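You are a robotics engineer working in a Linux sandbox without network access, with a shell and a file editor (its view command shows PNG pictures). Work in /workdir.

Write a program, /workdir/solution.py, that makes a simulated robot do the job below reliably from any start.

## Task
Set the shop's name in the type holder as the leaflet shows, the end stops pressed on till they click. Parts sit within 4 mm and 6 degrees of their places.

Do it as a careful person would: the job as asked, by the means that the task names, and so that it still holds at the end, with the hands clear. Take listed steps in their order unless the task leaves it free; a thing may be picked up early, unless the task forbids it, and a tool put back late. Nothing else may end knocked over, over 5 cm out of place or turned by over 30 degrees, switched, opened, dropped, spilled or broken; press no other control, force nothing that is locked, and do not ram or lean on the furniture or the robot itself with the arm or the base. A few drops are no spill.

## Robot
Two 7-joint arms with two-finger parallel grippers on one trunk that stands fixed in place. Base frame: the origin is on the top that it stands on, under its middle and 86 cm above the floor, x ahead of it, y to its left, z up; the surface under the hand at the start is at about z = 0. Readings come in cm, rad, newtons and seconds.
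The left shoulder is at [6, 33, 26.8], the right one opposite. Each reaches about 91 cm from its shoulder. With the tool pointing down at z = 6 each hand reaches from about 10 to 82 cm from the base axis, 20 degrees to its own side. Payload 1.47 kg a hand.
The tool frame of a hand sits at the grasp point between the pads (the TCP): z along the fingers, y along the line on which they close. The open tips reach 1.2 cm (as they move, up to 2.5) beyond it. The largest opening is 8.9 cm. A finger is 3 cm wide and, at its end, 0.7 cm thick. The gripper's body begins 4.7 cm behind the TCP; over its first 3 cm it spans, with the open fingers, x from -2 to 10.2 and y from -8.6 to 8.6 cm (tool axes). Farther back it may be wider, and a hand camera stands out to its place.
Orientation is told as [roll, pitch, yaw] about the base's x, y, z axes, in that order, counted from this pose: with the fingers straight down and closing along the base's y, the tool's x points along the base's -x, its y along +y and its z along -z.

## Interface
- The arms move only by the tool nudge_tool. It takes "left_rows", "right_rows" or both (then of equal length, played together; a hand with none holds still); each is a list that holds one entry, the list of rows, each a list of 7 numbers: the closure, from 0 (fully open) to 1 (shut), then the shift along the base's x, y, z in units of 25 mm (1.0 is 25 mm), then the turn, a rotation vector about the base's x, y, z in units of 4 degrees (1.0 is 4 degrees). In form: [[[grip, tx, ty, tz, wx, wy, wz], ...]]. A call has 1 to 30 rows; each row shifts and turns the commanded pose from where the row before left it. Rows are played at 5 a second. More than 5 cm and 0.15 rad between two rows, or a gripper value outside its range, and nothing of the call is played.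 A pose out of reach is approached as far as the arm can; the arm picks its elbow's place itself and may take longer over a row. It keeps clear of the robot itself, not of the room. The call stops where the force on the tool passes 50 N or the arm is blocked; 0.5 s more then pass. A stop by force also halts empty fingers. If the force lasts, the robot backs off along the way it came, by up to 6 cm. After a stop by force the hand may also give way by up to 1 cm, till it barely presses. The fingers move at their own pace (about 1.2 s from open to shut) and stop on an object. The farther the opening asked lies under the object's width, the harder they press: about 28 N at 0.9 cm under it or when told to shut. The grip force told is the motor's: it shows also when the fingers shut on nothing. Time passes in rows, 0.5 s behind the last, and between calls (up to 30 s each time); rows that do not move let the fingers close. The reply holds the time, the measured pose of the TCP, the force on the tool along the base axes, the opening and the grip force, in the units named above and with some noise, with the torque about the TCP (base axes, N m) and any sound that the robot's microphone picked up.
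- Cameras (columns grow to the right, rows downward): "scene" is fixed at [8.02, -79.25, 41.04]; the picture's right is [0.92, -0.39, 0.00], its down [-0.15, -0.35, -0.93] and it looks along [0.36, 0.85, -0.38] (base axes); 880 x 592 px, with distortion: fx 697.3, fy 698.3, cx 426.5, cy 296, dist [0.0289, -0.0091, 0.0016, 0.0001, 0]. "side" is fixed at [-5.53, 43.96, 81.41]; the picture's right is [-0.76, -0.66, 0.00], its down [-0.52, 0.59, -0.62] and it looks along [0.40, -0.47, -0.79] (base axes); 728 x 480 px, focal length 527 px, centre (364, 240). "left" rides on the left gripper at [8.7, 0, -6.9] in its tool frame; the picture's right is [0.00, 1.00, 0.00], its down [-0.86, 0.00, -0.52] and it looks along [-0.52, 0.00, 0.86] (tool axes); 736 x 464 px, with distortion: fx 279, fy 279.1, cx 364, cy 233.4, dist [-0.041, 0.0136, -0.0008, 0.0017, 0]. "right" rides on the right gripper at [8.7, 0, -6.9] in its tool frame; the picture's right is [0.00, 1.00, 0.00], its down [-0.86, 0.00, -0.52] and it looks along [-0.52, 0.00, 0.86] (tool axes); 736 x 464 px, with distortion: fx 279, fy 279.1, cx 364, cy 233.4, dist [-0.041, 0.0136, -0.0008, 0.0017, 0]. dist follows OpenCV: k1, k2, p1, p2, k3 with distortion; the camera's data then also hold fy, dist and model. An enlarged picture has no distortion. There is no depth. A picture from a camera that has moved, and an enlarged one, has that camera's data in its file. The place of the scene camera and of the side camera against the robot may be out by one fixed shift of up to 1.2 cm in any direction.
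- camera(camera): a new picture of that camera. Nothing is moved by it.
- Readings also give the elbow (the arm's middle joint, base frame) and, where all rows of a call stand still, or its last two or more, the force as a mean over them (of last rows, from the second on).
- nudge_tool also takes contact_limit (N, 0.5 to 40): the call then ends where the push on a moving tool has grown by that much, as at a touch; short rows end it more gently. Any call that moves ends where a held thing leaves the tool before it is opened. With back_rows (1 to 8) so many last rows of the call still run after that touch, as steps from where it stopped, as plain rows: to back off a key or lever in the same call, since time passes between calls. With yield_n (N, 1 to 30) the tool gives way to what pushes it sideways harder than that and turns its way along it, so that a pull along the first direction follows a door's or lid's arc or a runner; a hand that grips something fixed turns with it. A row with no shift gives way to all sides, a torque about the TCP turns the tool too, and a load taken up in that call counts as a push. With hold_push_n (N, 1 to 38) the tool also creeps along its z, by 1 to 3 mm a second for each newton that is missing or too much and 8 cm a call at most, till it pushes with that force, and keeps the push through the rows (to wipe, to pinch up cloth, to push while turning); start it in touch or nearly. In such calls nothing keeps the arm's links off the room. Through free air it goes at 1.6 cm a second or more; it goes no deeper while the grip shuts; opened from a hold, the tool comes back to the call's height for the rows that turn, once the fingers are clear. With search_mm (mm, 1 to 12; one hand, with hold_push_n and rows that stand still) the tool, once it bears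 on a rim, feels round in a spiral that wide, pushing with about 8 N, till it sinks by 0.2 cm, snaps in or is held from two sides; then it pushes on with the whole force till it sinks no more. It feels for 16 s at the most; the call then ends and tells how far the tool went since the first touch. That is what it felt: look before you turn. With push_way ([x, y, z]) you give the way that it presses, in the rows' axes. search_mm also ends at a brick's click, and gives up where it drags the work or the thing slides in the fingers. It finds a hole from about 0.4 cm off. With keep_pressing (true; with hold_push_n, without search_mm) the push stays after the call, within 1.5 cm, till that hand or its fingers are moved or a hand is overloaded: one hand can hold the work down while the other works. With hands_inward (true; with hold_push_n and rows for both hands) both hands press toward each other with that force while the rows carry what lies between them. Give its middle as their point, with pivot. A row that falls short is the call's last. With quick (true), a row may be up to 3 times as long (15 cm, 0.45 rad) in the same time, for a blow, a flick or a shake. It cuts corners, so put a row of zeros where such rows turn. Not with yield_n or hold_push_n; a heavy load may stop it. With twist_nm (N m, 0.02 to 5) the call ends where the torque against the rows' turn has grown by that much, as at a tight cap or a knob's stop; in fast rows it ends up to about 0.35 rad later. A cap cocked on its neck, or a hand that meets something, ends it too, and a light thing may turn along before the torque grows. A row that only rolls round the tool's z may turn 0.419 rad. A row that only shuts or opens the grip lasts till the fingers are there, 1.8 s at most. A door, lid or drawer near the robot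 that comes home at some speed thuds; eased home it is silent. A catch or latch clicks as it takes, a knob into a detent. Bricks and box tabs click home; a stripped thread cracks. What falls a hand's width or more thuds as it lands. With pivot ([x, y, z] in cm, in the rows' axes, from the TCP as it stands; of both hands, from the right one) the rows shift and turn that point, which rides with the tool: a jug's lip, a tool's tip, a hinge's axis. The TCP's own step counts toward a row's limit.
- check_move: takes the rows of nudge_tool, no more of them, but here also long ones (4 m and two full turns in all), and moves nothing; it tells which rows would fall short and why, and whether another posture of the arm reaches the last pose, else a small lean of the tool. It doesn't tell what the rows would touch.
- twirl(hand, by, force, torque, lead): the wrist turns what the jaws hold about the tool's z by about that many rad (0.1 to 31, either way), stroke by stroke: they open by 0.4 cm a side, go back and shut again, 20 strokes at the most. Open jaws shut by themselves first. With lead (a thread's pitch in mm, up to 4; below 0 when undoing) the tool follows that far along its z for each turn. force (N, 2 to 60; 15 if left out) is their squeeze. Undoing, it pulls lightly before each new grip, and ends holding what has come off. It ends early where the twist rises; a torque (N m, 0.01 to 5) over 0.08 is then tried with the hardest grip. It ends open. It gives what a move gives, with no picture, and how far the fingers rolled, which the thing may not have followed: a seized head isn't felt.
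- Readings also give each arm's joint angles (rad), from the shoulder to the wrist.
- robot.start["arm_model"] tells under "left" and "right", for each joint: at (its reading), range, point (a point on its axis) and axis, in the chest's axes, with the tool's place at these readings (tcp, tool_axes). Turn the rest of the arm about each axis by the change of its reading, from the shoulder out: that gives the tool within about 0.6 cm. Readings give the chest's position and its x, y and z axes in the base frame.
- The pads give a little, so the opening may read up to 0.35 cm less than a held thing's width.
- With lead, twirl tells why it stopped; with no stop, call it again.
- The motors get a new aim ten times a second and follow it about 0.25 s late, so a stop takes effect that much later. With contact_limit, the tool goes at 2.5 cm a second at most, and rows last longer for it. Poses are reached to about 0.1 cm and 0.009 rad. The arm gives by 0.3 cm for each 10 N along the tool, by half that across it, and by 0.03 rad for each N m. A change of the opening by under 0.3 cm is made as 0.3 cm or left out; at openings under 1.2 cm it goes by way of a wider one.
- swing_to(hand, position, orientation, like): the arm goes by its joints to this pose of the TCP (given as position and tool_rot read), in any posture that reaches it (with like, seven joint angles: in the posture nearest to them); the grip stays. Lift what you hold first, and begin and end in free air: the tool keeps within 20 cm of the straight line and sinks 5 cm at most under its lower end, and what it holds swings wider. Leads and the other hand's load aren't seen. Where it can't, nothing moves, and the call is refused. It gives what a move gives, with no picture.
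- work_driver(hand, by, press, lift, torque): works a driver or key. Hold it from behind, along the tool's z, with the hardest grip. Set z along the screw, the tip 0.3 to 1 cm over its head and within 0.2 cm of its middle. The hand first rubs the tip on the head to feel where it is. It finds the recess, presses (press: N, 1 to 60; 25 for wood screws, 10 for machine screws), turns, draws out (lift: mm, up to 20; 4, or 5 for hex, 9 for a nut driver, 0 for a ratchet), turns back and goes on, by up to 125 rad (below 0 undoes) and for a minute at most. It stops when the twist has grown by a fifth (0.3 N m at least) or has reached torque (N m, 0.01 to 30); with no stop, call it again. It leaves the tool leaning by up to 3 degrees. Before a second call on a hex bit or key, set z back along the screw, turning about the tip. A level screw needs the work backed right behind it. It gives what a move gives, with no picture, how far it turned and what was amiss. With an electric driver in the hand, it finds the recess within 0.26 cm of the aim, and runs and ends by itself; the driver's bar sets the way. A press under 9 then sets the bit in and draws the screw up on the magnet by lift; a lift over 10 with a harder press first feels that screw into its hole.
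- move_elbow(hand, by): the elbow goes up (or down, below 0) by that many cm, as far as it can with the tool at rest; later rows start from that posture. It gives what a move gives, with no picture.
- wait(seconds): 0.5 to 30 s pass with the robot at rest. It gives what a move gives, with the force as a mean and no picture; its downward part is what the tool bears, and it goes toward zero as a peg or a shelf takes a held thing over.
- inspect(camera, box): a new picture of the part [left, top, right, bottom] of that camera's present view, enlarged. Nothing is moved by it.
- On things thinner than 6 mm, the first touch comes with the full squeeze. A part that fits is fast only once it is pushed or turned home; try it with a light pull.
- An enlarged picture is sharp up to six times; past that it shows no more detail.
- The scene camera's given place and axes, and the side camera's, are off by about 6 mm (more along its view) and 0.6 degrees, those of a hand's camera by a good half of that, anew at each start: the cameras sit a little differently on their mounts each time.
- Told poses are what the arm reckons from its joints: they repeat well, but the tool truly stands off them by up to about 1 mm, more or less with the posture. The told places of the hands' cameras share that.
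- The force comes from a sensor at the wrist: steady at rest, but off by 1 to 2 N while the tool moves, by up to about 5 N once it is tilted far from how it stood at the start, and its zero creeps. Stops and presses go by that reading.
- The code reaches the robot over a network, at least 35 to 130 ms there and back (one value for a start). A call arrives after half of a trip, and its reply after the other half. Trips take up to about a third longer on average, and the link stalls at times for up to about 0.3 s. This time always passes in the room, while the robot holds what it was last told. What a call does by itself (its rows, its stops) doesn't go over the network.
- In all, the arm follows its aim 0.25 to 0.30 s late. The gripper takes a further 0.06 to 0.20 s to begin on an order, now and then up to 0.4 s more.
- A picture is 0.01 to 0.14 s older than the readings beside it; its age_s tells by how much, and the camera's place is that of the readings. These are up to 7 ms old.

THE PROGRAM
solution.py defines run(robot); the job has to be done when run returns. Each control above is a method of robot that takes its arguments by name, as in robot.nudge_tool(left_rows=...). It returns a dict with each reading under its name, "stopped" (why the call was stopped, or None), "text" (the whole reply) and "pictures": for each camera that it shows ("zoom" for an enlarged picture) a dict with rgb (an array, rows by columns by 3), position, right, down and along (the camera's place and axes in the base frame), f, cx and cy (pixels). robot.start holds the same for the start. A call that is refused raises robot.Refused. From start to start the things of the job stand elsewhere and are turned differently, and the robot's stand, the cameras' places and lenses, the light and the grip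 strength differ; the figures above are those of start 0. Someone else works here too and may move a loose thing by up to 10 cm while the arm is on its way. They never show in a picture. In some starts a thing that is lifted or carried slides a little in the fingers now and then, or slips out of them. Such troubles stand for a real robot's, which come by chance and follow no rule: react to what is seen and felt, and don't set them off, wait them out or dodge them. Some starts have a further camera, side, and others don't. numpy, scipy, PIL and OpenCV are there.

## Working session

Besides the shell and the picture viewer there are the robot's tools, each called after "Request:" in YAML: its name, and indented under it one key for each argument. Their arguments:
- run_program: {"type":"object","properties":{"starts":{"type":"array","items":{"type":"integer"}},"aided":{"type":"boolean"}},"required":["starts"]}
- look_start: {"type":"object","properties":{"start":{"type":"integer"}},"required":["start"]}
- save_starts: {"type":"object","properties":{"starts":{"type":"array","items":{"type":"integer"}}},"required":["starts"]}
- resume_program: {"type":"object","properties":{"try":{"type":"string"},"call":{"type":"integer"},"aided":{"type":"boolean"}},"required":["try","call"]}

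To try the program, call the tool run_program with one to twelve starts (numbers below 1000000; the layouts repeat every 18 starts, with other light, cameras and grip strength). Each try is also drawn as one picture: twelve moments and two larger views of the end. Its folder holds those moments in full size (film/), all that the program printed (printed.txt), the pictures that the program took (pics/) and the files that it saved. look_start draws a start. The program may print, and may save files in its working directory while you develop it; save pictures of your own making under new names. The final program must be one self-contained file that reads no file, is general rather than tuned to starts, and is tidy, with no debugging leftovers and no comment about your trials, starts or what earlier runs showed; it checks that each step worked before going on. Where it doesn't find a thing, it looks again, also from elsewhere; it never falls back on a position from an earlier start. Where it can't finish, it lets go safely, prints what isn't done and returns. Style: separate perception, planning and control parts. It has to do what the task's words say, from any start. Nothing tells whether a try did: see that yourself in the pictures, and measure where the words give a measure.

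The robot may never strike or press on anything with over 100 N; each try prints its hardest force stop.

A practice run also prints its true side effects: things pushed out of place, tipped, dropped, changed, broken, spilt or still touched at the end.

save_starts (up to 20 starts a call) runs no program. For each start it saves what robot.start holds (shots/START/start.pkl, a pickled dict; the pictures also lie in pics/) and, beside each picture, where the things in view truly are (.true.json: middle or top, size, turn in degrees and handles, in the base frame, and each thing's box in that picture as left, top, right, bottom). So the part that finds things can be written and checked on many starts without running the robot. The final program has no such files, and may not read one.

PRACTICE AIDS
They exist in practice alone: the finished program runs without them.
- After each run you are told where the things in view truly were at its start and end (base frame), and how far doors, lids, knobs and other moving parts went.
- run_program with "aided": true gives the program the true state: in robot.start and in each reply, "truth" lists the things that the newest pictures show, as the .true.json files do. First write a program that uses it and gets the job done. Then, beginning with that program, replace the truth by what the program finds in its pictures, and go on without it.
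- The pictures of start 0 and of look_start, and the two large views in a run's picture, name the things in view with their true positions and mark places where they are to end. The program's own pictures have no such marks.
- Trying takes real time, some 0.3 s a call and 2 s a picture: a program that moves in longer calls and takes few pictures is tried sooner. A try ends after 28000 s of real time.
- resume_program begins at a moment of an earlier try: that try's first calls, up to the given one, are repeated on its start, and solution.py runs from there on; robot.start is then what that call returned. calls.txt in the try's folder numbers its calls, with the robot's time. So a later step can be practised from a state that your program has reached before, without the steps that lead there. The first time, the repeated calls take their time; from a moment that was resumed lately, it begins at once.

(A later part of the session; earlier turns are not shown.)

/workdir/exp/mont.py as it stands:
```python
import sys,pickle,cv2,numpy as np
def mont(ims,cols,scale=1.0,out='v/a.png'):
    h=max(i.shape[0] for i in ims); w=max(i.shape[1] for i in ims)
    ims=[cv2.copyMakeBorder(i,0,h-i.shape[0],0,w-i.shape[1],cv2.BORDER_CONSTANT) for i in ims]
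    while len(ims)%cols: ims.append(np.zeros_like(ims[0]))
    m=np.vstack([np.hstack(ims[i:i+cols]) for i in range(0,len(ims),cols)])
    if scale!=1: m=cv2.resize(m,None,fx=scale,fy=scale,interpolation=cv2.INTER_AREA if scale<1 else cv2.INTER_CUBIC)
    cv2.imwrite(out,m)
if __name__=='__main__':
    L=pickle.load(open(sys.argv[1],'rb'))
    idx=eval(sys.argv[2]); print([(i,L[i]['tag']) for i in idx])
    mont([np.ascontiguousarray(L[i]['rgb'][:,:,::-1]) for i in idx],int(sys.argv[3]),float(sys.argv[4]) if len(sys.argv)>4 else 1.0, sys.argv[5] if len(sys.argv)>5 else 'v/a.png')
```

```bash
cd /workdir && cat src/p_scout.py src/q_handling.py src/r_job.py src/z_run.py
```

```text
# --------------------------------------------------------------------------
# Control: looking
# --------------------------------------------------------------------------

class Scout:
    """Takes the pictures and keeps the bench up to date."""

    # Camera places (x, y) for the left hand, each with the side of the hand that the camera is on.
    STATIONS = (((25, 46), math.pi / 2), ((36, 28), 0.0), ((25, 5), -math.pi / 2), ((19, 17), math.pi))
    GOOD_FIT = 0.55
    SURE_SPOT = 1.35

    def __init__(self, rig, bench, travel):
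        self.rig, self.bench, self.travel = rig, bench, travel
        self.surveys = 0
        self.holder_missed = False

    def calibrate(self, hand):
        """Finds how the hand's camera sits, from pictures of the fingers over a plain background."""
        rig, best = self.rig, (0.0, Pose())
        for x, y in ((38, 44), (40, 30), (28, 50), (40, 14), (24, 10)):
            if not self.travel.reach(hand, Pose(upright_tool(math.pi, -0.3), (x, y * SIDE[hand], 13))):
                continue
            views, openings = [], []
            for opening, box in ((3.0, (272, 250, 456, 366)), (FULL_OPENING, (131, 255, 315, 371)),
                                 (FULL_OPENING, (413, 255, 597, 371))):
                rig.grip(hand, opening)
                views.append(rig.enlarged(hand, box))
                openings.append(rig.opening(hand))
            error, share = fit_mount_error(views, openings)
            best = max(best, (share, error), key=lambda item: item[0])
            if share > 0.95:
                break
        rig.mount_error[hand] = best[1]

    def survey(self, afresh=False):
        """Looks over the whole bench, then reads whatever is not where it was known to be, or all afresh."""
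        bench, views = self.bench, self._overview()
        bench.leaflet = bench.leaflet or find_leaflet(views)
        plan = self._plan(views)
        bench.trays = max(find_trays(plan), bench.trays, key=len)
        bench.bare_spots = find_bare_spots(plan)
        rough, spots = find_holder(plan), find_spots(plan)
        if rough is not None and (bench.holder is None or self.holder_missed):
            if bench.holder is None:
                self._note_spots([spot for spot in spots if spot[2] > self.SURE_SPOT])
            self._locate_holder(rough)
            spots = find_spots(self._plan(views)) if bench.placed() else spots
        if bench.holder is None:
            raise Setback("the type holder wasn't found")
        shown = self._note_spots([spot for spot in spots if spot[2] > self.SURE_SPOT])
        for piece in sorted(bench.loose(), key=lambda piece: piece.pose.pos[1]):
            if afresh or piece.name is None or piece not in shown:
                self.read(piece)
        for spot in spots:
            if spot[2] <= self.SURE_SPOT and len(bench.pieces) < PIECE_COUNT:
                for piece in self._note_spots([spot]):
                    if piece.name is None:
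                        self.read(piece)
        bench.in_doubt = False

    def _overview(self):
        """Pictures from high up all round; each survey takes them from slightly other places."""
        views, veer = [], (0.0, 0.5, -0.5)[self.surveys % 3]
        self.surveys += 1
        for hand in HANDS:
            self.rig.grip(hand, FULL_OPENING)
            for (x, y), azimuth in self.STATIONS:
                rot = upright_tool(SIDE[hand] * (azimuth + veer), -0.15)
                eye = np.array([x + 4 * abs(veer), SIDE[hand] * (y + 6 * veer), 33])
                if self.travel.reach(hand, Pose(rot, eye - rot @ CAMERA_MOUNT.pos)):
                    views.append(self.rig.picture(hand))
        if not views:
            raise Setback("no view of the bench was reached")
        return views

    def _plan(self, views):
        return Plan(views, (0, 54), (-62, 62), Boxes(self.bench.backdrop()), self.bench.line_boxes())

    def _note_spots(self, spots):
        """The pieces that these spots show; a new one is added for each spot that none explains."""
        bench, shown = self.bench, []
        for place, dark, _ in spots:
            known = [piece for piece in bench.loose()
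                     if piece.dark == dark and np.linalg.norm(piece.pose.pos[:2] - place[:2]) < 1.5]
            if not known:
                known = [Piece(np.r_[place[:2], bench.level(place) + 1.1], dark)]
                bench.pieces += known
            shown += known
        return shown

    def _locate_holder(self, rough):
        """Fits the holder from both long sides and tells them apart by the label."""
        bench, views, known = self.bench, [], self.bench.holder
        bench.holder = rough
        try:
            for attempt, azimuth in enumerate(heading(rough) + np.array([0.5, -0.5, 0.3, -0.7, 0.7, -0.3]) * math.pi):
                view = self._look(rough.pos + 2.5 * EZ, azimuth, 0.6 + 0.1 * (attempt // 2), 27, 9.5, clear=3.0)
                views += [view] if view else []
                if attempt % 2 and views:
                    holder, share = fit_holder(views, rough, 0.5, bench.blockers())
                    votes = label_votes(views, holder)
                    if share > 0.5 and abs(votes) > (0.25 if attempt < 5 else 0.08):
                        known = flat_pose(*holder.pos[:2], heading(holder) + math.pi * (votes < 0))
                        return
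        finally:
            bench.put_holder(known)

    def _look(self, point, azimuth, slant, distance, radius, piece=None, clear=1.8, leeway=0.8):
        """A close-up of a point from about this direction, by the nearer hand if it can; else None."""
        for hand in sorted(HANDS, key=lambda hand: -SIDE[hand] * point[1]):
            options = viewpoints(self.travel.space(hand, piece), self.rig.joints(hand), point, azimuth, slant,
                                 distance, clear, leeway)
            for posture in itertools.islice(options, 3):
                self.rig.grip(hand, FULL_OPENING)
                if self.travel.go(hand, posture):
                    return self.rig.close_up(hand, point, radius)
        return None

    def _sight(self, view, piece, place, ignored=()):
        return Sight(view, place, piece.dark, Boxes(self.bench.boxes(piece)[1:]), ignored)

    def read(self, piece):
        """Measures and names a piece from several sides; it is struck off if it isn't there."""
        bench, sights, reading, misses = self.bench, [], None, 0
        place, slant = piece.pose.pos, 0.85 if piece.dark else 0.72
        count, first = 4 if piece.dark else 3, math.pi + 0.7 * piece.readings
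        piece.readings += 1
        for k in range(count + 3):
            azimuth, lean, leeway = first + 2 * math.pi * (k + 0.5 * (k >= count)) / count, slant, 0.8
            if reading is not None and not reading.sure and abs(reading.wanted[2]) < 0.6:
                wanted = reading.wanted
                azimuth, lean, leeway = math.atan2(wanted[1], wanted[0]) + 0.4 * (k % 3 - 1), 1.05, 0.5
            view = self._look(place, azimuth, lean, 22, 2.8, piece, leeway=leeway)
            sight = view and self._sight(view, piece, place, bench.line_boxes())
            if sight and sight.hull is not None:
                sights.append(sight)
                place = meeting_point(sights, place) if sights[1:] else view.on_level(sight.middle, place[2])[0]
            elif sight:
                misses += 1
                if misses > len(sights) + 1:
                    break
            if k >= count - 1 and sights[1:] and (reading is None or sight is sights[-1]):
                reading = Reading(sights, place, piece.dark)
                if reading.sure and reading.share > 0.7:
                    break
        others = [other for other in bench.pieces if other is not piece and other.name is not None]
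        if (reading is None or reading.share < self.GOOD_FIT
                or any(np.linalg.norm(other.pose.pos - reading.pose.pos) < 1.0 for other in others)):
            bench.strike_off(piece)
            return
        piece.name, piece.sure, piece.turned_by_touch = reading.name, reading.sure, False
        piece.pose = bench.settled(reading.name, reading.pose)
        piece.slot = bench.slot_under(piece)

    def refit(self, hand, piece, pose, slack, freedom, axes=np.eye(3)):
        """A piece's pose from one picture taken where the hand is, or None if it isn't about at this pose."""
        sight = self._sight(self.rig.close_up(hand, pose.pos, 2.4), piece, pose.pos)
        if sight.hull is None:
            return None
        fits = [fit_box([sight], pose, piece.half, piece.name, reach, shift_spread=0.01, freedom=freedom, axes=axes)
                for reach in (slack / 2, slack)]
        pose = max(fits, key=lambda fit: fit[2])[0]
        pose, _, share = fit_box([sight], pose, piece.half, piece.name, 0.1, shift_spread=0.01, freedom=freedom, axes=axes)
        return pose if share > self.GOOD_FIT else None

    def holder_from(self, hand, point):
        """The holder's pose as this hand sees it in its present posture."""
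        bench = self.bench
        view = self.rig.close_up(hand, np.r_[point[:2], HOLDER_FLOOR], 7.0)
        holder, share = fit_holder([view], bench.holder, 0.2, bench.blockers())
        looked_up, self.holder_missed = self.holder_missed, share < 0.5
        if self.holder_missed and not looked_up:
            bench.in_doubt = True
            raise Setback("the type holder isn't where it was seen")
        return bench.holder if self.holder_missed else holder

    def sees_set(self, hand, piece, pose):
        """Whether a piece shows in its slot, from where the hand is or else from beside the holder."""
        sight = self._sight(self.rig.close_up(hand, pose.pos, 2.4), piece, pose.pos)
        return shows_piece(sight, pose, piece.name) or not self.unseen([piece], 2.8)

    def unseen(self, pieces, radius):
        """Those of these set pieces that show in their slots from neither long side of the holder."""
        middle = np.mean([piece.pose.pos for piece in pieces], axis=0) + 2.5 * EZ
        for side in (0.5, -0.5, 0.35, -0.65):
            view = pieces and self._look(middle, heading(self.bench.holder) + side * math.pi, 0.55, 22, radius, clear=1.0)
            if view:
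                pieces = [piece for piece in pieces
                          if not shows_piece(self._sight(view, piece, piece.pose.pos), piece.pose, piece.name)]
        return pieces


# --------------------------------------------------------------------------
# Control: handling the pieces
# --------------------------------------------------------------------------

class Handling:
    """Carries out moves. While a piece is in a hand, held is its pose in that tool."""

    def __init__(self, rig, bench, travel, scout):
        self.rig, self.bench, self.travel, self.scout = rig, bench, travel, scout
        self.hand = self.piece = self.held = None

    def carry_out(self, move):
        self._pick(move)
        if not self.travel.go(self.hand, move.put_posture, self.piece, self.held):
            raise Setback(f"no way was found for the {self.piece.name}")
        self._look_at_load()
        if move.slot is None:
            self._set_down(move.target)
        else:
            self._insert(move)

    def _pose(self):
        return self.rig.tool(self.hand) @ self.held

    def _check_load(self):
        if not self.rig.holds(self.hand):
            raise Setback(f"the {self.piece.name} slipped out")

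    def _bring(self, pose, stride, limit):
        """Moves the held piece to a pose; tells whether it touched something on the way."""
        stopped = self.rig.move(self.hand, pose @ self.held.inv(), stride, contact_limit=limit)
        self._check_load()
        return bool(stopped)

    def _pick(self, move):
        rig, hand, piece, grasp = self.rig, move.hand, move.piece, move.grasp
        if not self.travel.go(hand, move.pick_posture):
            piece.failed_picks.append(piece.pose @ grasp.pose)
            raise Setback(f"no way was found to the {piece.name}")
        rig.grip(hand, grasp.opening)
        seen = self.scout.refit(hand, piece, piece.pose, 0.4, (1, 1, 0.05, 0.02, 0.02, 0.3))
        if seen is None:
            piece.failed_picks.append(piece.pose @ grasp.pose)
            self.scout.read(piece)
            raise Setback(f"the {piece.name} isn't where it was seen")
        piece.pose = seen
        tool = seen @ grasp.pose
        up = way_out(tool)
        blocked = rig.move(hand, tool.shifted(3.0 * up), 0.5, contact_limit=6) or rig.move(hand, tool, 0.2, contact_limit=4)
        width = None
        if np.linalg.norm(rig.tool(hand).pos - tool.pos) < (0.2 if blocked else 0.3):
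            self.held = rig.tool(hand).inv() @ seen
            rig.grip(hand, 0.0)
            width = rig.opening(hand) + PAD_GIVE if rig.holds(hand) else None
        fits = width is not None and abs(width - grip_width(piece.name, grasp.axis)) < 0.22
        if fits and not (move.slot and self._held_crosswise(piece, width)):
            self.hand, self.piece = hand, piece
            piece.moves += 1
            piece.failed_picks = []
            rig.shift(hand, HOVER * up, 0.8)
            self._check_load()
            return
        rig.grip(hand, grasp.opening)
        rig.shift(hand, HOVER * up, 0.8)
        if fits:
            piece.pose, piece.turned_by_touch = seen @ Pose(yaw(math.pi / 2)), True
            raise Setback(f"the {piece.name} stands a quarter turn from how it looked")
        piece.failed_picks.append(tool)
        self.scout.read(piece)
        raise Setback(f"the fingers didn't get round the {piece.name}")

    @staticmethod
    def _held_crosswise(piece, width):
        """Whether the grip's width shows that a near-square piece is held by its narrower side."""
        return piece.name in (STOP, "O") and not piece.turned_by_touch and width < BODY_DEPTH - 0.05

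    def _look_at_load(self):
        """Finds how the piece sits between the fingers."""
        tool, piece = self.rig.tool(self.hand), self.piece
        up, closing = way_out(tool), tool.rot[:, 1]
        piece.pose = self._pose()
        seen = self.scout.refit(self.hand, piece, piece.pose, 0.5, (0.4, 0.1, 1, 0.02, 0.4, 0.02),
                                np.column_stack([np.cross(closing, up), closing, up]))
        self._check_load()
        if seen is None:
            raise Setback(f"the {piece.name} sits askew in the fingers")
        self.held = tool.inv() @ seen

    def _let_go(self, room):
        rig, hand = self.rig, self.hand
        self.piece.pose = self._pose()
        rig.grip(hand, rig.opening(hand) + room)
        self.hand = self.piece = self.held = None
        rig.shift(hand, way_out(rig.tool(hand)) * HOVER, 0.8)

    def _set_down(self, target):
        piece = self.piece
        if not self._bring(target.shifted(1.5 * EZ), 0.5, 6):
            self._bring(target.shifted(-0.6 * EZ), 0.12, 3)
        self._let_go(1.6)
        piece.pose = fallen_flat(piece.name, piece.pose)
        self.scout.read(piece)

    def _insert(self, move):
        rig, bench, hand, piece, slot = self.rig, self.bench, self.hand, self.piece, move.slot
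        holder = self.scout.holder_from(hand, move.target.pos)
        target = holder @ bench.holder.inv() @ move.target
        along = holder.rot[:, 0]
        drop = least_drop(self.travel.space(hand, piece), move.target @ self.held.inv())
        if drop is None:
            raise Setback(f"the {piece.name} has slid too far in the fingers")
        gap = 0.0 if piece.name == STOP else min(0.3, bench.room_after(slot) / 2)
        entry = target.shifted(-gap * along)
        self._bring(entry.shifted(2.8 * EZ), 0.5, 6)
        self._bring(entry.shifted((drop or -0.25) * EZ), 0.13, 3)
        if piece.name == STOP:
            self._press_on(target)
        else:
            self._feel_in(target.pos[2] + drop)
            if gap > 0.12:
                rig.shift(hand, 0.1 * EZ)
                self._bring(self._pose().shifted((gap + 0.5) * along), 0.08, 3)
            self._let_go(RELEASE_ROOM)
        if piece.pose.pos[2] > target.pos[2] + 0.3 and piece.name != STOP:
            self._press_top(hand, target.out(EZ * (piece.half[2] + RELIEF)), (6,))
        piece.slot, piece.pose = slot, move.target
        if not self.scout.sees_set(hand, piece, target):
            name, piece.slot = piece.name, None
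            self.scout.read(piece)
            raise Setback(f"the {name} doesn't show in its place")

    def _feel_in(self, height):
        """Works the held piece into the channel where it has come to bear on a rail or a neighbour."""
        for reach in (2.5, 2, 4):
            if self._pose().pos[2] < height + 0.3:
                return
            self.rig.press(self.hand, 5, search_mm=reach)
            self._check_load()
        if self._pose().pos[2] > height + 0.3:
            raise Setback(f"the {self.piece.name} didn't go into the channel")

    def _press_on(self, target):
        """Feels the held stop onto its pin and presses it till it clicks."""
        rig, hand, piece, clicks = self.rig, self.hand, self.piece, self.rig.clicks
        for reach in (3, 5):
            rig.press(hand, 9, search_mm=reach)
            self._check_load()
            if rig.clicks > clicks or self._pose().pos[2] < target.pos[2] + 0.55:
                break
        else:
            raise Setback("the end stop didn't find its pin")
        if rig.clicks == clicks:
            rig.press(hand, 16)
        self._let_go(RELEASE_ROOM)
        if rig.clicks == clicks:
            self._press_top(hand, piece.pose.pos + EZ * piece.half[2], (24, 31, 38, 38))
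        if rig.clicks == clicks:
            self.scout.read(piece)
            raise Setback("the end stop didn't click")

    def _press_top(self, hand, top, forces):
        """Presses on the top of a piece with the shut fingertips, with each force in turn till it clicks."""
        rig, clicks = self.rig, self.rig.clicks
        rig.grip(hand, 0.0)
        tool = Pose(levelled(rig.tool(hand).rot), top + EZ * finger_tip(0.0))
        if not rig.move(hand, tool.shifted(1.5 * EZ), 0.5, contact_limit=6):
            rig.move(hand, tool.shifted(-0.8 * EZ), 0.12, contact_limit=3)
            for force in forces:
                if rig.clicks == clicks:
                    rig.press(hand, force)
        rig.move(hand, tool.shifted(4.0 * EZ), 0.8)
        rig.grip(hand, 3.0)

    def put_away(self):
        """After a setback: sets a piece that is still held down on a bare spot, or strikes off a lost one."""
        rig, hand, piece = self.rig, self.hand, self.piece
        if piece is None:
            return
        try:
            if self._pose().pos[2] < 7.0:
                rig.shift(hand, way_out(rig.tool(hand)) * (8.0 - self._pose().pos[2]), 0.8)
            self._check_load()
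            planner = Planner(hand, self.travel.space(hand, piece), rig.joints(hand), self.bench, piece)
            rot = levelled(self._pose().rot)
            for target, posture in planner.puts(Pose(rot, EZ * rest_height(piece.name, rot)), self.held.inv(), planner.near):
                if self.travel.go(hand, posture, piece, self.held):
                    self._set_down(target)
                    return
            self._set_down(fallen_flat(piece.name, self._pose()))
        except Setback:
            if self.piece is not None:
                if rig.holds(hand):
                    self._set_down(fallen_flat(piece.name, self._pose()))
                else:
                    self.bench.strike_off(piece)
                    self.hand = self.piece = self.held = None
                    rig.grip(hand, 3.0)


# --------------------------------------------------------------------------
# The job
# --------------------------------------------------------------------------

class Job:
    MOST_SETBACKS = 30

    def __init__(self, robot):
        self.rig = Rig(robot)
        self.bench = Bench([arm.shoulder for arm in self.rig.arms.values()])
        self.travel = Travel(self.rig, self.bench)
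        self.scout = Scout(self.rig, self.bench, self.travel)
        self.handling = Handling(self.rig, self.bench, self.travel, self.scout)

    def run(self):
        self.prepare()
        for _ in range(self.MOST_SETBACKS):
            try:
                while self.bench.open_slots():
                    self.step(self.bench.open_slots()[0])
                break
            except Setback as setback:
                self.recover(setback)
        self.finish()

    def prepare(self):
        self.bench.leaflet = find_leaflet(list(self.rig.first_views.values()))
        for hand in sorted(HANDS, key=lambda hand: -SIDE[hand] * self.rig.tool(hand).pos[1]):
            self.travel.park(hand)
        for hand in HANDS:
            self.scout.calibrate(hand)

    def step(self, slot):
        """One move toward filling a slot."""
        pieces = [piece for piece in self.bench.loose() if piece.name == slot.name]
        if not pieces:
            self.scout.survey()
            if all(piece.name != slot.name for piece in self.bench.loose()):
                raise Setback(f"no {slot.name} was found")
            return
        piece = max(pieces, key=lambda piece: (piece.face_up, -len(piece.failed_picks), piece.moves, piece.pose.rot[2, 2]))
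        move = best_move(self.planners(piece), slot)
        if move is None:
            self.scout.read(piece)
            raise Setback(f"no way was found to take the {slot.name}")
        self.handling.carry_out(move)

    def planners(self, piece):
        hands = sorted(HANDS, key=lambda hand: -SIDE[hand] * piece.pose.pos[1])
        return [Planner(hand, self.travel.space(hand, piece), self.rig.joints(hand), self.bench, piece) for hand in hands]

    def recover(self, setback):
        print(f"Trying again: {setback}.")
        self.handling.put_away()

    def finish(self):
        for hand in HANDS:
            self.travel.park(hand)
        missing = [slot.name for slot in self.bench.open_slots()]
        print("Not set: " + ", ".join(missing) + "." if missing else "The name is set and both end stops have clicked.")


def run(robot):
    Job(robot).run()
```

```bash
cd /workdir && cat exp/dev.py exp/common.py exp/base.py lg.sh
```

```text
# ---------------- development wrapper (never part of the final program) ----------------
import pickle, time, traceback, re
np.set_printoptions(precision=2,suppress=True,linewidth=200)
_print=print
class Dev: rig=None; n=0; pic=0; truth={}; job=None; last=None
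def print(*a,**k):
    with open('out.txt','a') as f: _print('[%d t%.0f]'%(Dev.n,Dev.rig.state['t'] if Dev.rig else 0),*a,**k,file=f)
    if a and isinstance(a[0],str) and a[0].startswith(('Trying','Not set','The name')): _print(*a)
def dev_wrap(cls,name,after=None,before=None):
    old=getattr(cls,name)
    def new(self,*a,**k):
        if before: before(self,*a,**k)
        r=old(self,*a,**k)
        if after: after(self,r,*a,**k)
        return r
    setattr(cls,name,new)
def dev_call(self,r,control,**k):
    Dev.n+=1
    for t in r.get('truth') or []: Dev.truth[(t['name'],tuple(t['centre']))]=t
    if control in('camera','inspect'): Dev.last=r.get('truth'); Dev.pic=Dev.n; return
    h=k.get('hand') or ('left' if 'left_rows' in k else 'right')
    opts={a:b for a,b in k.items() if a in('contact_limit','hold_push_n','search_mm')}
    extra=[l for l in r['text'].split('\n') if not re.match(r'(t|left_|right_|chest)[\w ]*:',l) and l.strip()] if 'search_mm' in k else ''
    tl=self.tool(h)
    print('   ',control[:5],h[0],opts or '',tl.pos,'F',np.array(r[h+'_wrist_force']),'op',r[h+'_opening'],r[h+'_gripper_force'],r['stopped'] or '',r.get('heard') or '',extra or '')
dev_wrap(Rig,'_call',dev_call,lambda self,*a,**k:setattr(Dev,'rig',self))
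def dev_truth(pos):
    if not Dev.last: return ''
    t=min(Dev.last,key=lambda t:np.linalg.norm(t['centre']-pos))
    return '| truth %s err %s yaw %s tilt %s'%(t['name'],pos-t['centre'],t['yaw'],t['tilt'])
def dev_pose(p,name): return '%s yaw %.1f tilt %.1f %s'%(p.pos,math.degrees(heading(p)),math.degrees(math.acos(min(1,p.rot[2,2]))),dev_truth(p.out(EZ*(0 if name==STOP else .1))))
dev_wrap(Reading,'__init__',lambda s,r,sights,*a:print('  reading',len(sights),s.name,'share %.2f margin %.1f'%(s.share,s.margin),s.sure,dev_pose(s.pose,s.name)))
dev_wrap(Scout,'read',lambda s,r,p:print('READ',r,p.name,p.sure,dev_pose(p.pose,p.name)))
dev_wrap(Scout,'calibrate',lambda s,r,h:print('CALIB',h,s.rig.mount_error[h].pos,turn_vector(s.rig.mount_error[h].rot)*1000))
dev_wrap(Scout,'survey',lambda s,r:print('SURVEYED',[p.name for p in s.bench.loose()],len(s.bench.trays),len(s.bench.bare_spots)),lambda s:print('SURVEY'))
dev_wrap(Scout,'_locate_holder',lambda s,r,h:print('HOLDER',s.bench.holder.pos,math.degrees(heading(s.bench.holder))))
dev_wrap(Scout,'holder_from',lambda s,r,h,p:print('  holder here',r is not s.bench.holder,r.into(p)-s.bench.holder.into(p),'%.2f'%math.degrees(heading(r)-heading(s.bench.holder))))
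_fit_box=fit_box
def fit_box(sights,pose,half,name=None,*a,**k):
    r=_fit_box(sights,pose,half,name,*a,**k); Dev.fit=(sights,r); return r
def dev_refit(s,r,h,p,pose,*a,**k):
    sights,(q,half,share)=Dev.fit; v=sights[0].view
    print('  refit',p.name,r is not None,'share %.2f'%share,'moved',pose.into(q.pos),np.degrees(turn_vector(pose.rot.T@q.rot)),dev_pose(q,p.name))
    im=np.ascontiguousarray(v.rgb[:,:,::-1]); pts,_,seen=piece_edges(sights[0],q,half,p.name)
    for x in v.project(q.out(pts*half))[seen]: cv2.circle(im,tuple(int(round(c)) for c in np.clip(x,-999,999)),1,(0,0,255),-1)
    cv2.putText(im,'%d %s %.2f'%(Dev.n,p.name,share),(140,30),0,.9,(255,255,0),2); cv2.imwrite('fit_%04d.jpg'%Dev.n,im[:,130:610])
dev_wrap(Scout,'refit',dev_refit)
_fme=fit_mount_error
def fit_mount_error(v,o):
    r=_fme(v,o); print('  calib share %.2f'%r[1],r[0].pos,turn_vector(r[0].rot)*1000); return r
def dev_move(s,m):
    a,c=m.piece.pose@m.grasp.pose,m.target@m.grasp.pose
    print('MOVE',m.piece.name,m.hand,m.piece.pose.pos,'up',m.piece.pose.rot[2],'->','slot' if m.slot else 'stage',m.target.pos,'ax%d op%.1f cost %.1f tilt %.0f/%.0f'%(m.grasp.axis,m.grasp.opening,m.grasp.cost,np.degrees(np.arccos(min(1,-a.rot[2,2]))),np.degrees(np.arccos(min(1,-c.rot[2,2])))),'cpu %.0f'%time.process_time())
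dev_wrap(Handling,'carry_out',None,dev_move)
def dev_load(s,r,*a,**k):
    if s.piece is not None and s.bench.holder is not None:
        p=s.bench.holder.inv()@s._pose()
        if abs(p.pos[1])<2 and p.pos[2]<6: print('      piece in holder',p.pos-EZ*(HOLDER_FLOOR+s.piece.half[2]))
dev_wrap(Handling,'_check_load',dev_load)
_least=least_drop
def least_drop(*a):
    r=_least(*a); print('  drop',r); return r
dev_wrap(Space,'route',lambda s,r,*a,**k:r is None and print('   no route'))
dev_wrap(Rig,'swing',lambda s,r,h,q:r or print('   swing failed',q,s.joints(h)))
def dev_checkpoint(s,slot):
    rig=s.rig; keep=rig.robot,rig.state; rig.robot=None; rig.state={k:v for k,v in rig.state.items() if k!='pictures'}
    views=rig.first_views; rig.first_views={h:View.__new__(View) for h in HANDS}
    for h in HANDS: rig.first_views[h].__dict__={k:v for k,v in views[h].__dict__.items() if k not in('rgb','_log')}
    import sys,types
    m=sys.modules.setdefault(Job.__module__,types.ModuleType(Job.__module__)); m.__dict__.update({k:v for k,v in globals().items() if isinstance(v,type)})
    try: pickle.dump(s,open('job_%04d.pkl'%Dev.n,'wb'))
    except Exception as e: print('pickle',e)
    rig.robot,rig.state=keep; rig.first_views=views
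dev_wrap(Job,'step',None,dev_checkpoint)
class DevUnpickler(pickle.Unpickler):
    def find_class(self,m,n): return globals()[n] if n in globals() and isinstance(globals()[n],type) and not m.startswith(('numpy','scipy','builtins')) else super().find_class(m,n)
def run(robot):
    try:
        if RESUME:
            import base64,io,zlib
            job=DevUnpickler(io.BytesIO(zlib.decompress(base64.b64decode(RESUME[1])))).load(); job.rig.robot=robot; job.prepare=lambda:None; Dev.n=RESUME[0]; Dev.rig=job.rig
            job.run.__func__(job)
        else: Job(robot).run()
    except Exception:
        print(traceback.format_exc()); _print('CRASH',traceback.format_exc()[-300:])
    print('END cpu %.0f'%time.process_time())

import pickle, time
_print=print
def print(*a,**k):
    with open('out.txt','a') as f: _print(*a,**k,file=f)
def truth_bench(things,feet):
    b=Bench(feet); b.surveyed=True
    for t in things:
        c=np.array(t['centre']); a=math.radians(t['yaw'])
        if t['name']=='type holder': b.holder=flat_pose(c[0],c[1],a)
        elif t['name'] in('type tray','type board'): b.trays.append(flat_pose(c[0],c[1],a))
        elif t['name']=='leaflet': b.leaflet=flat_pose(c[0],c[1],a+math.pi/2)@Pose(pos=(-9.65,0,0))
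        elif max(t['size'])<3:
            p=Piece(c,t['name']=='end stop'); p.truth=t; b.pieces.append(p)
    return b
def pack(v,**k):
    return dict(png=cv2.imencode('.png',v.rgb)[1],focal=v.focal,centre=v.centre,dist=v.dist,rot=v.pose.rot,pos=v.pose.pos,**k)
def unpack(d):
    v=View.__new__(View); v.rgb=cv2.imdecode(d['png'],1); v.height,v.width=v.rgb.shape[:2]
    v.focal,v.centre,v.dist=d['focal'],d['centre'],d['dist']; v.pose=Pose(d['rot'],d['pos']); v._log=None
    return v
import pickle,sys,glob,time,json
for f in sorted(glob.glob('/workdir/src/[a-y]_*.py')): exec(compile(open(f).read(),f,'exec'))
sys.path.insert(0,'/workdir/exp')
from mont import mont
np.set_printoptions(precision=3,suppress=True,linewidth=170)
def toolpose(st,h): return Pose(Rotation.from_euler('xyz',st[h+'_tool_rot']).as_matrix()@TOOL_DOWN,st[h+'_position'])
def drawsegs(im,v,S,col=(0,0,255)):
    for a,b in S:
        p=v.project(np.array([a,b])); cv2.line(im,tuple((p[0]*16).astype(int)),tuple((p[1]*16).astype(int)),col,1,cv2.LINE_AA,4)
def bgr(v): return np.ascontiguousarray(v.rgb[:,:,::-1])
_src=open('/workdir/exp/common.py').read().replace("def print(*a,**k):","def _p2(*a,**k):")
exec(_src)
def data(s):
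    return pickle.load(open(sorted(glob.glob(f'/workdir/runs/*_start{s}/data.pkl'))[-1],'rb'))
def views_of(s):
    D=data(s); st=pickle.load(open(f'/workdir/shots/{s}/start.pkl','rb'))
    W={h:wood_tint(View(st['pictures'][h])) for h in HANDS}
    for d in D['log']:
        d['v']=unpack(d); d['v'].wood=W[d['hand']]; del d['png']; dress(d['v'])
    D['start']=st; D['s']=s; D['W']=W
    return D
def maskim(v):
    c=Colours(v,1.2); im=bgr(v).copy(); o=im.copy()
    o[c.felt]=(0,160,0); o[c.grey]=(255,200,0); o[c.black]=(255,0,255); o[c.brass]=(0,0,255)
    return cv2.addWeighted(im,.5,o,.5,0)

def dress(v,opening=8.89,err=None):
    tool=v.pose@CAMERA_MOUNT.inv()
    c,h=hand_boxes(opening); v.fingers=Boxes([(tool@Pose(pos=a),b+.15) for a,b in zip(c[2:],h[2:])])
    v.links=np.vstack([spheres(MAST_CAPSULES)]+[spheres([((6,y,2),(6,y,30),5.5)]) for y in(33,-33)])
    return v
def truth_of(D):
    th=list(D['truth'])
    for d in D['log']:
        if d['tag'].startswith('over') and d.get('truth'): th+=d['truth']
    for f in glob.glob('/workdir/shots/%d/pics/*.true.json'%D['s']): th+=json.load(open(f))['things']
    return list({(t['name'],tuple(t['centre'])):t for t in th}.values())
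def drawbox(im,v,pose,half,col=(0,0,255)):
    S=[(pose.out(a*half),pose.out(b*half)) for a in CORNERS for b in CORNERS if np.abs(a-b).sum()==2 and tuple(a)<tuple(b)]
    drawsegs(im,v,S,col); return im
def piece_sets(s):
    D=views_of(s); T=truth_bench(truth_of(D),[]); out=[]
    for k in sorted({d['k'] for d in D['log'] if d['tag']=='piece'}):
        ds=[d for d in D['log'] if d['tag']=='piece' and d['k']==k]; t=ds[0]['truth']
        me=min(T.pieces,key=lambda p:np.linalg.norm(p.pose.pos-t['centre']))
        for p in T.pieces: p.name=STOP
        out.append((t,[d['v'] for d in ds],Boxes(T.boxes(me)[1:])))
    return out
#!/bin/bash
# lg.sh RUNDIR FROM TO [width] : log without plain swings / grips
awk -v a=$2 -v b=$3 '{n=substr($1,2)+0} n>=a&&n<=b' runs/$1/out.txt | grep -vE '^\[[0-9]+ t[0-9]+\]     swing [lr] .* [0-9.]+  +$' | sed -E "s/stopped in row ([0-9]+) \([a-z]+ hand\): /r\1 /; s/the force on the tool changed.*/TOUCH/; s/; the commanded pose.*//; s/'contact_limit'/cl/; s/'hold_push_n'/push/; s/'search_mm'/s/; s/ t[0-9]+\]/]/; s/  +/ /g; s/truth (letter )?//; s/ type err/ e/" | cut -c1-${4:-170}
```

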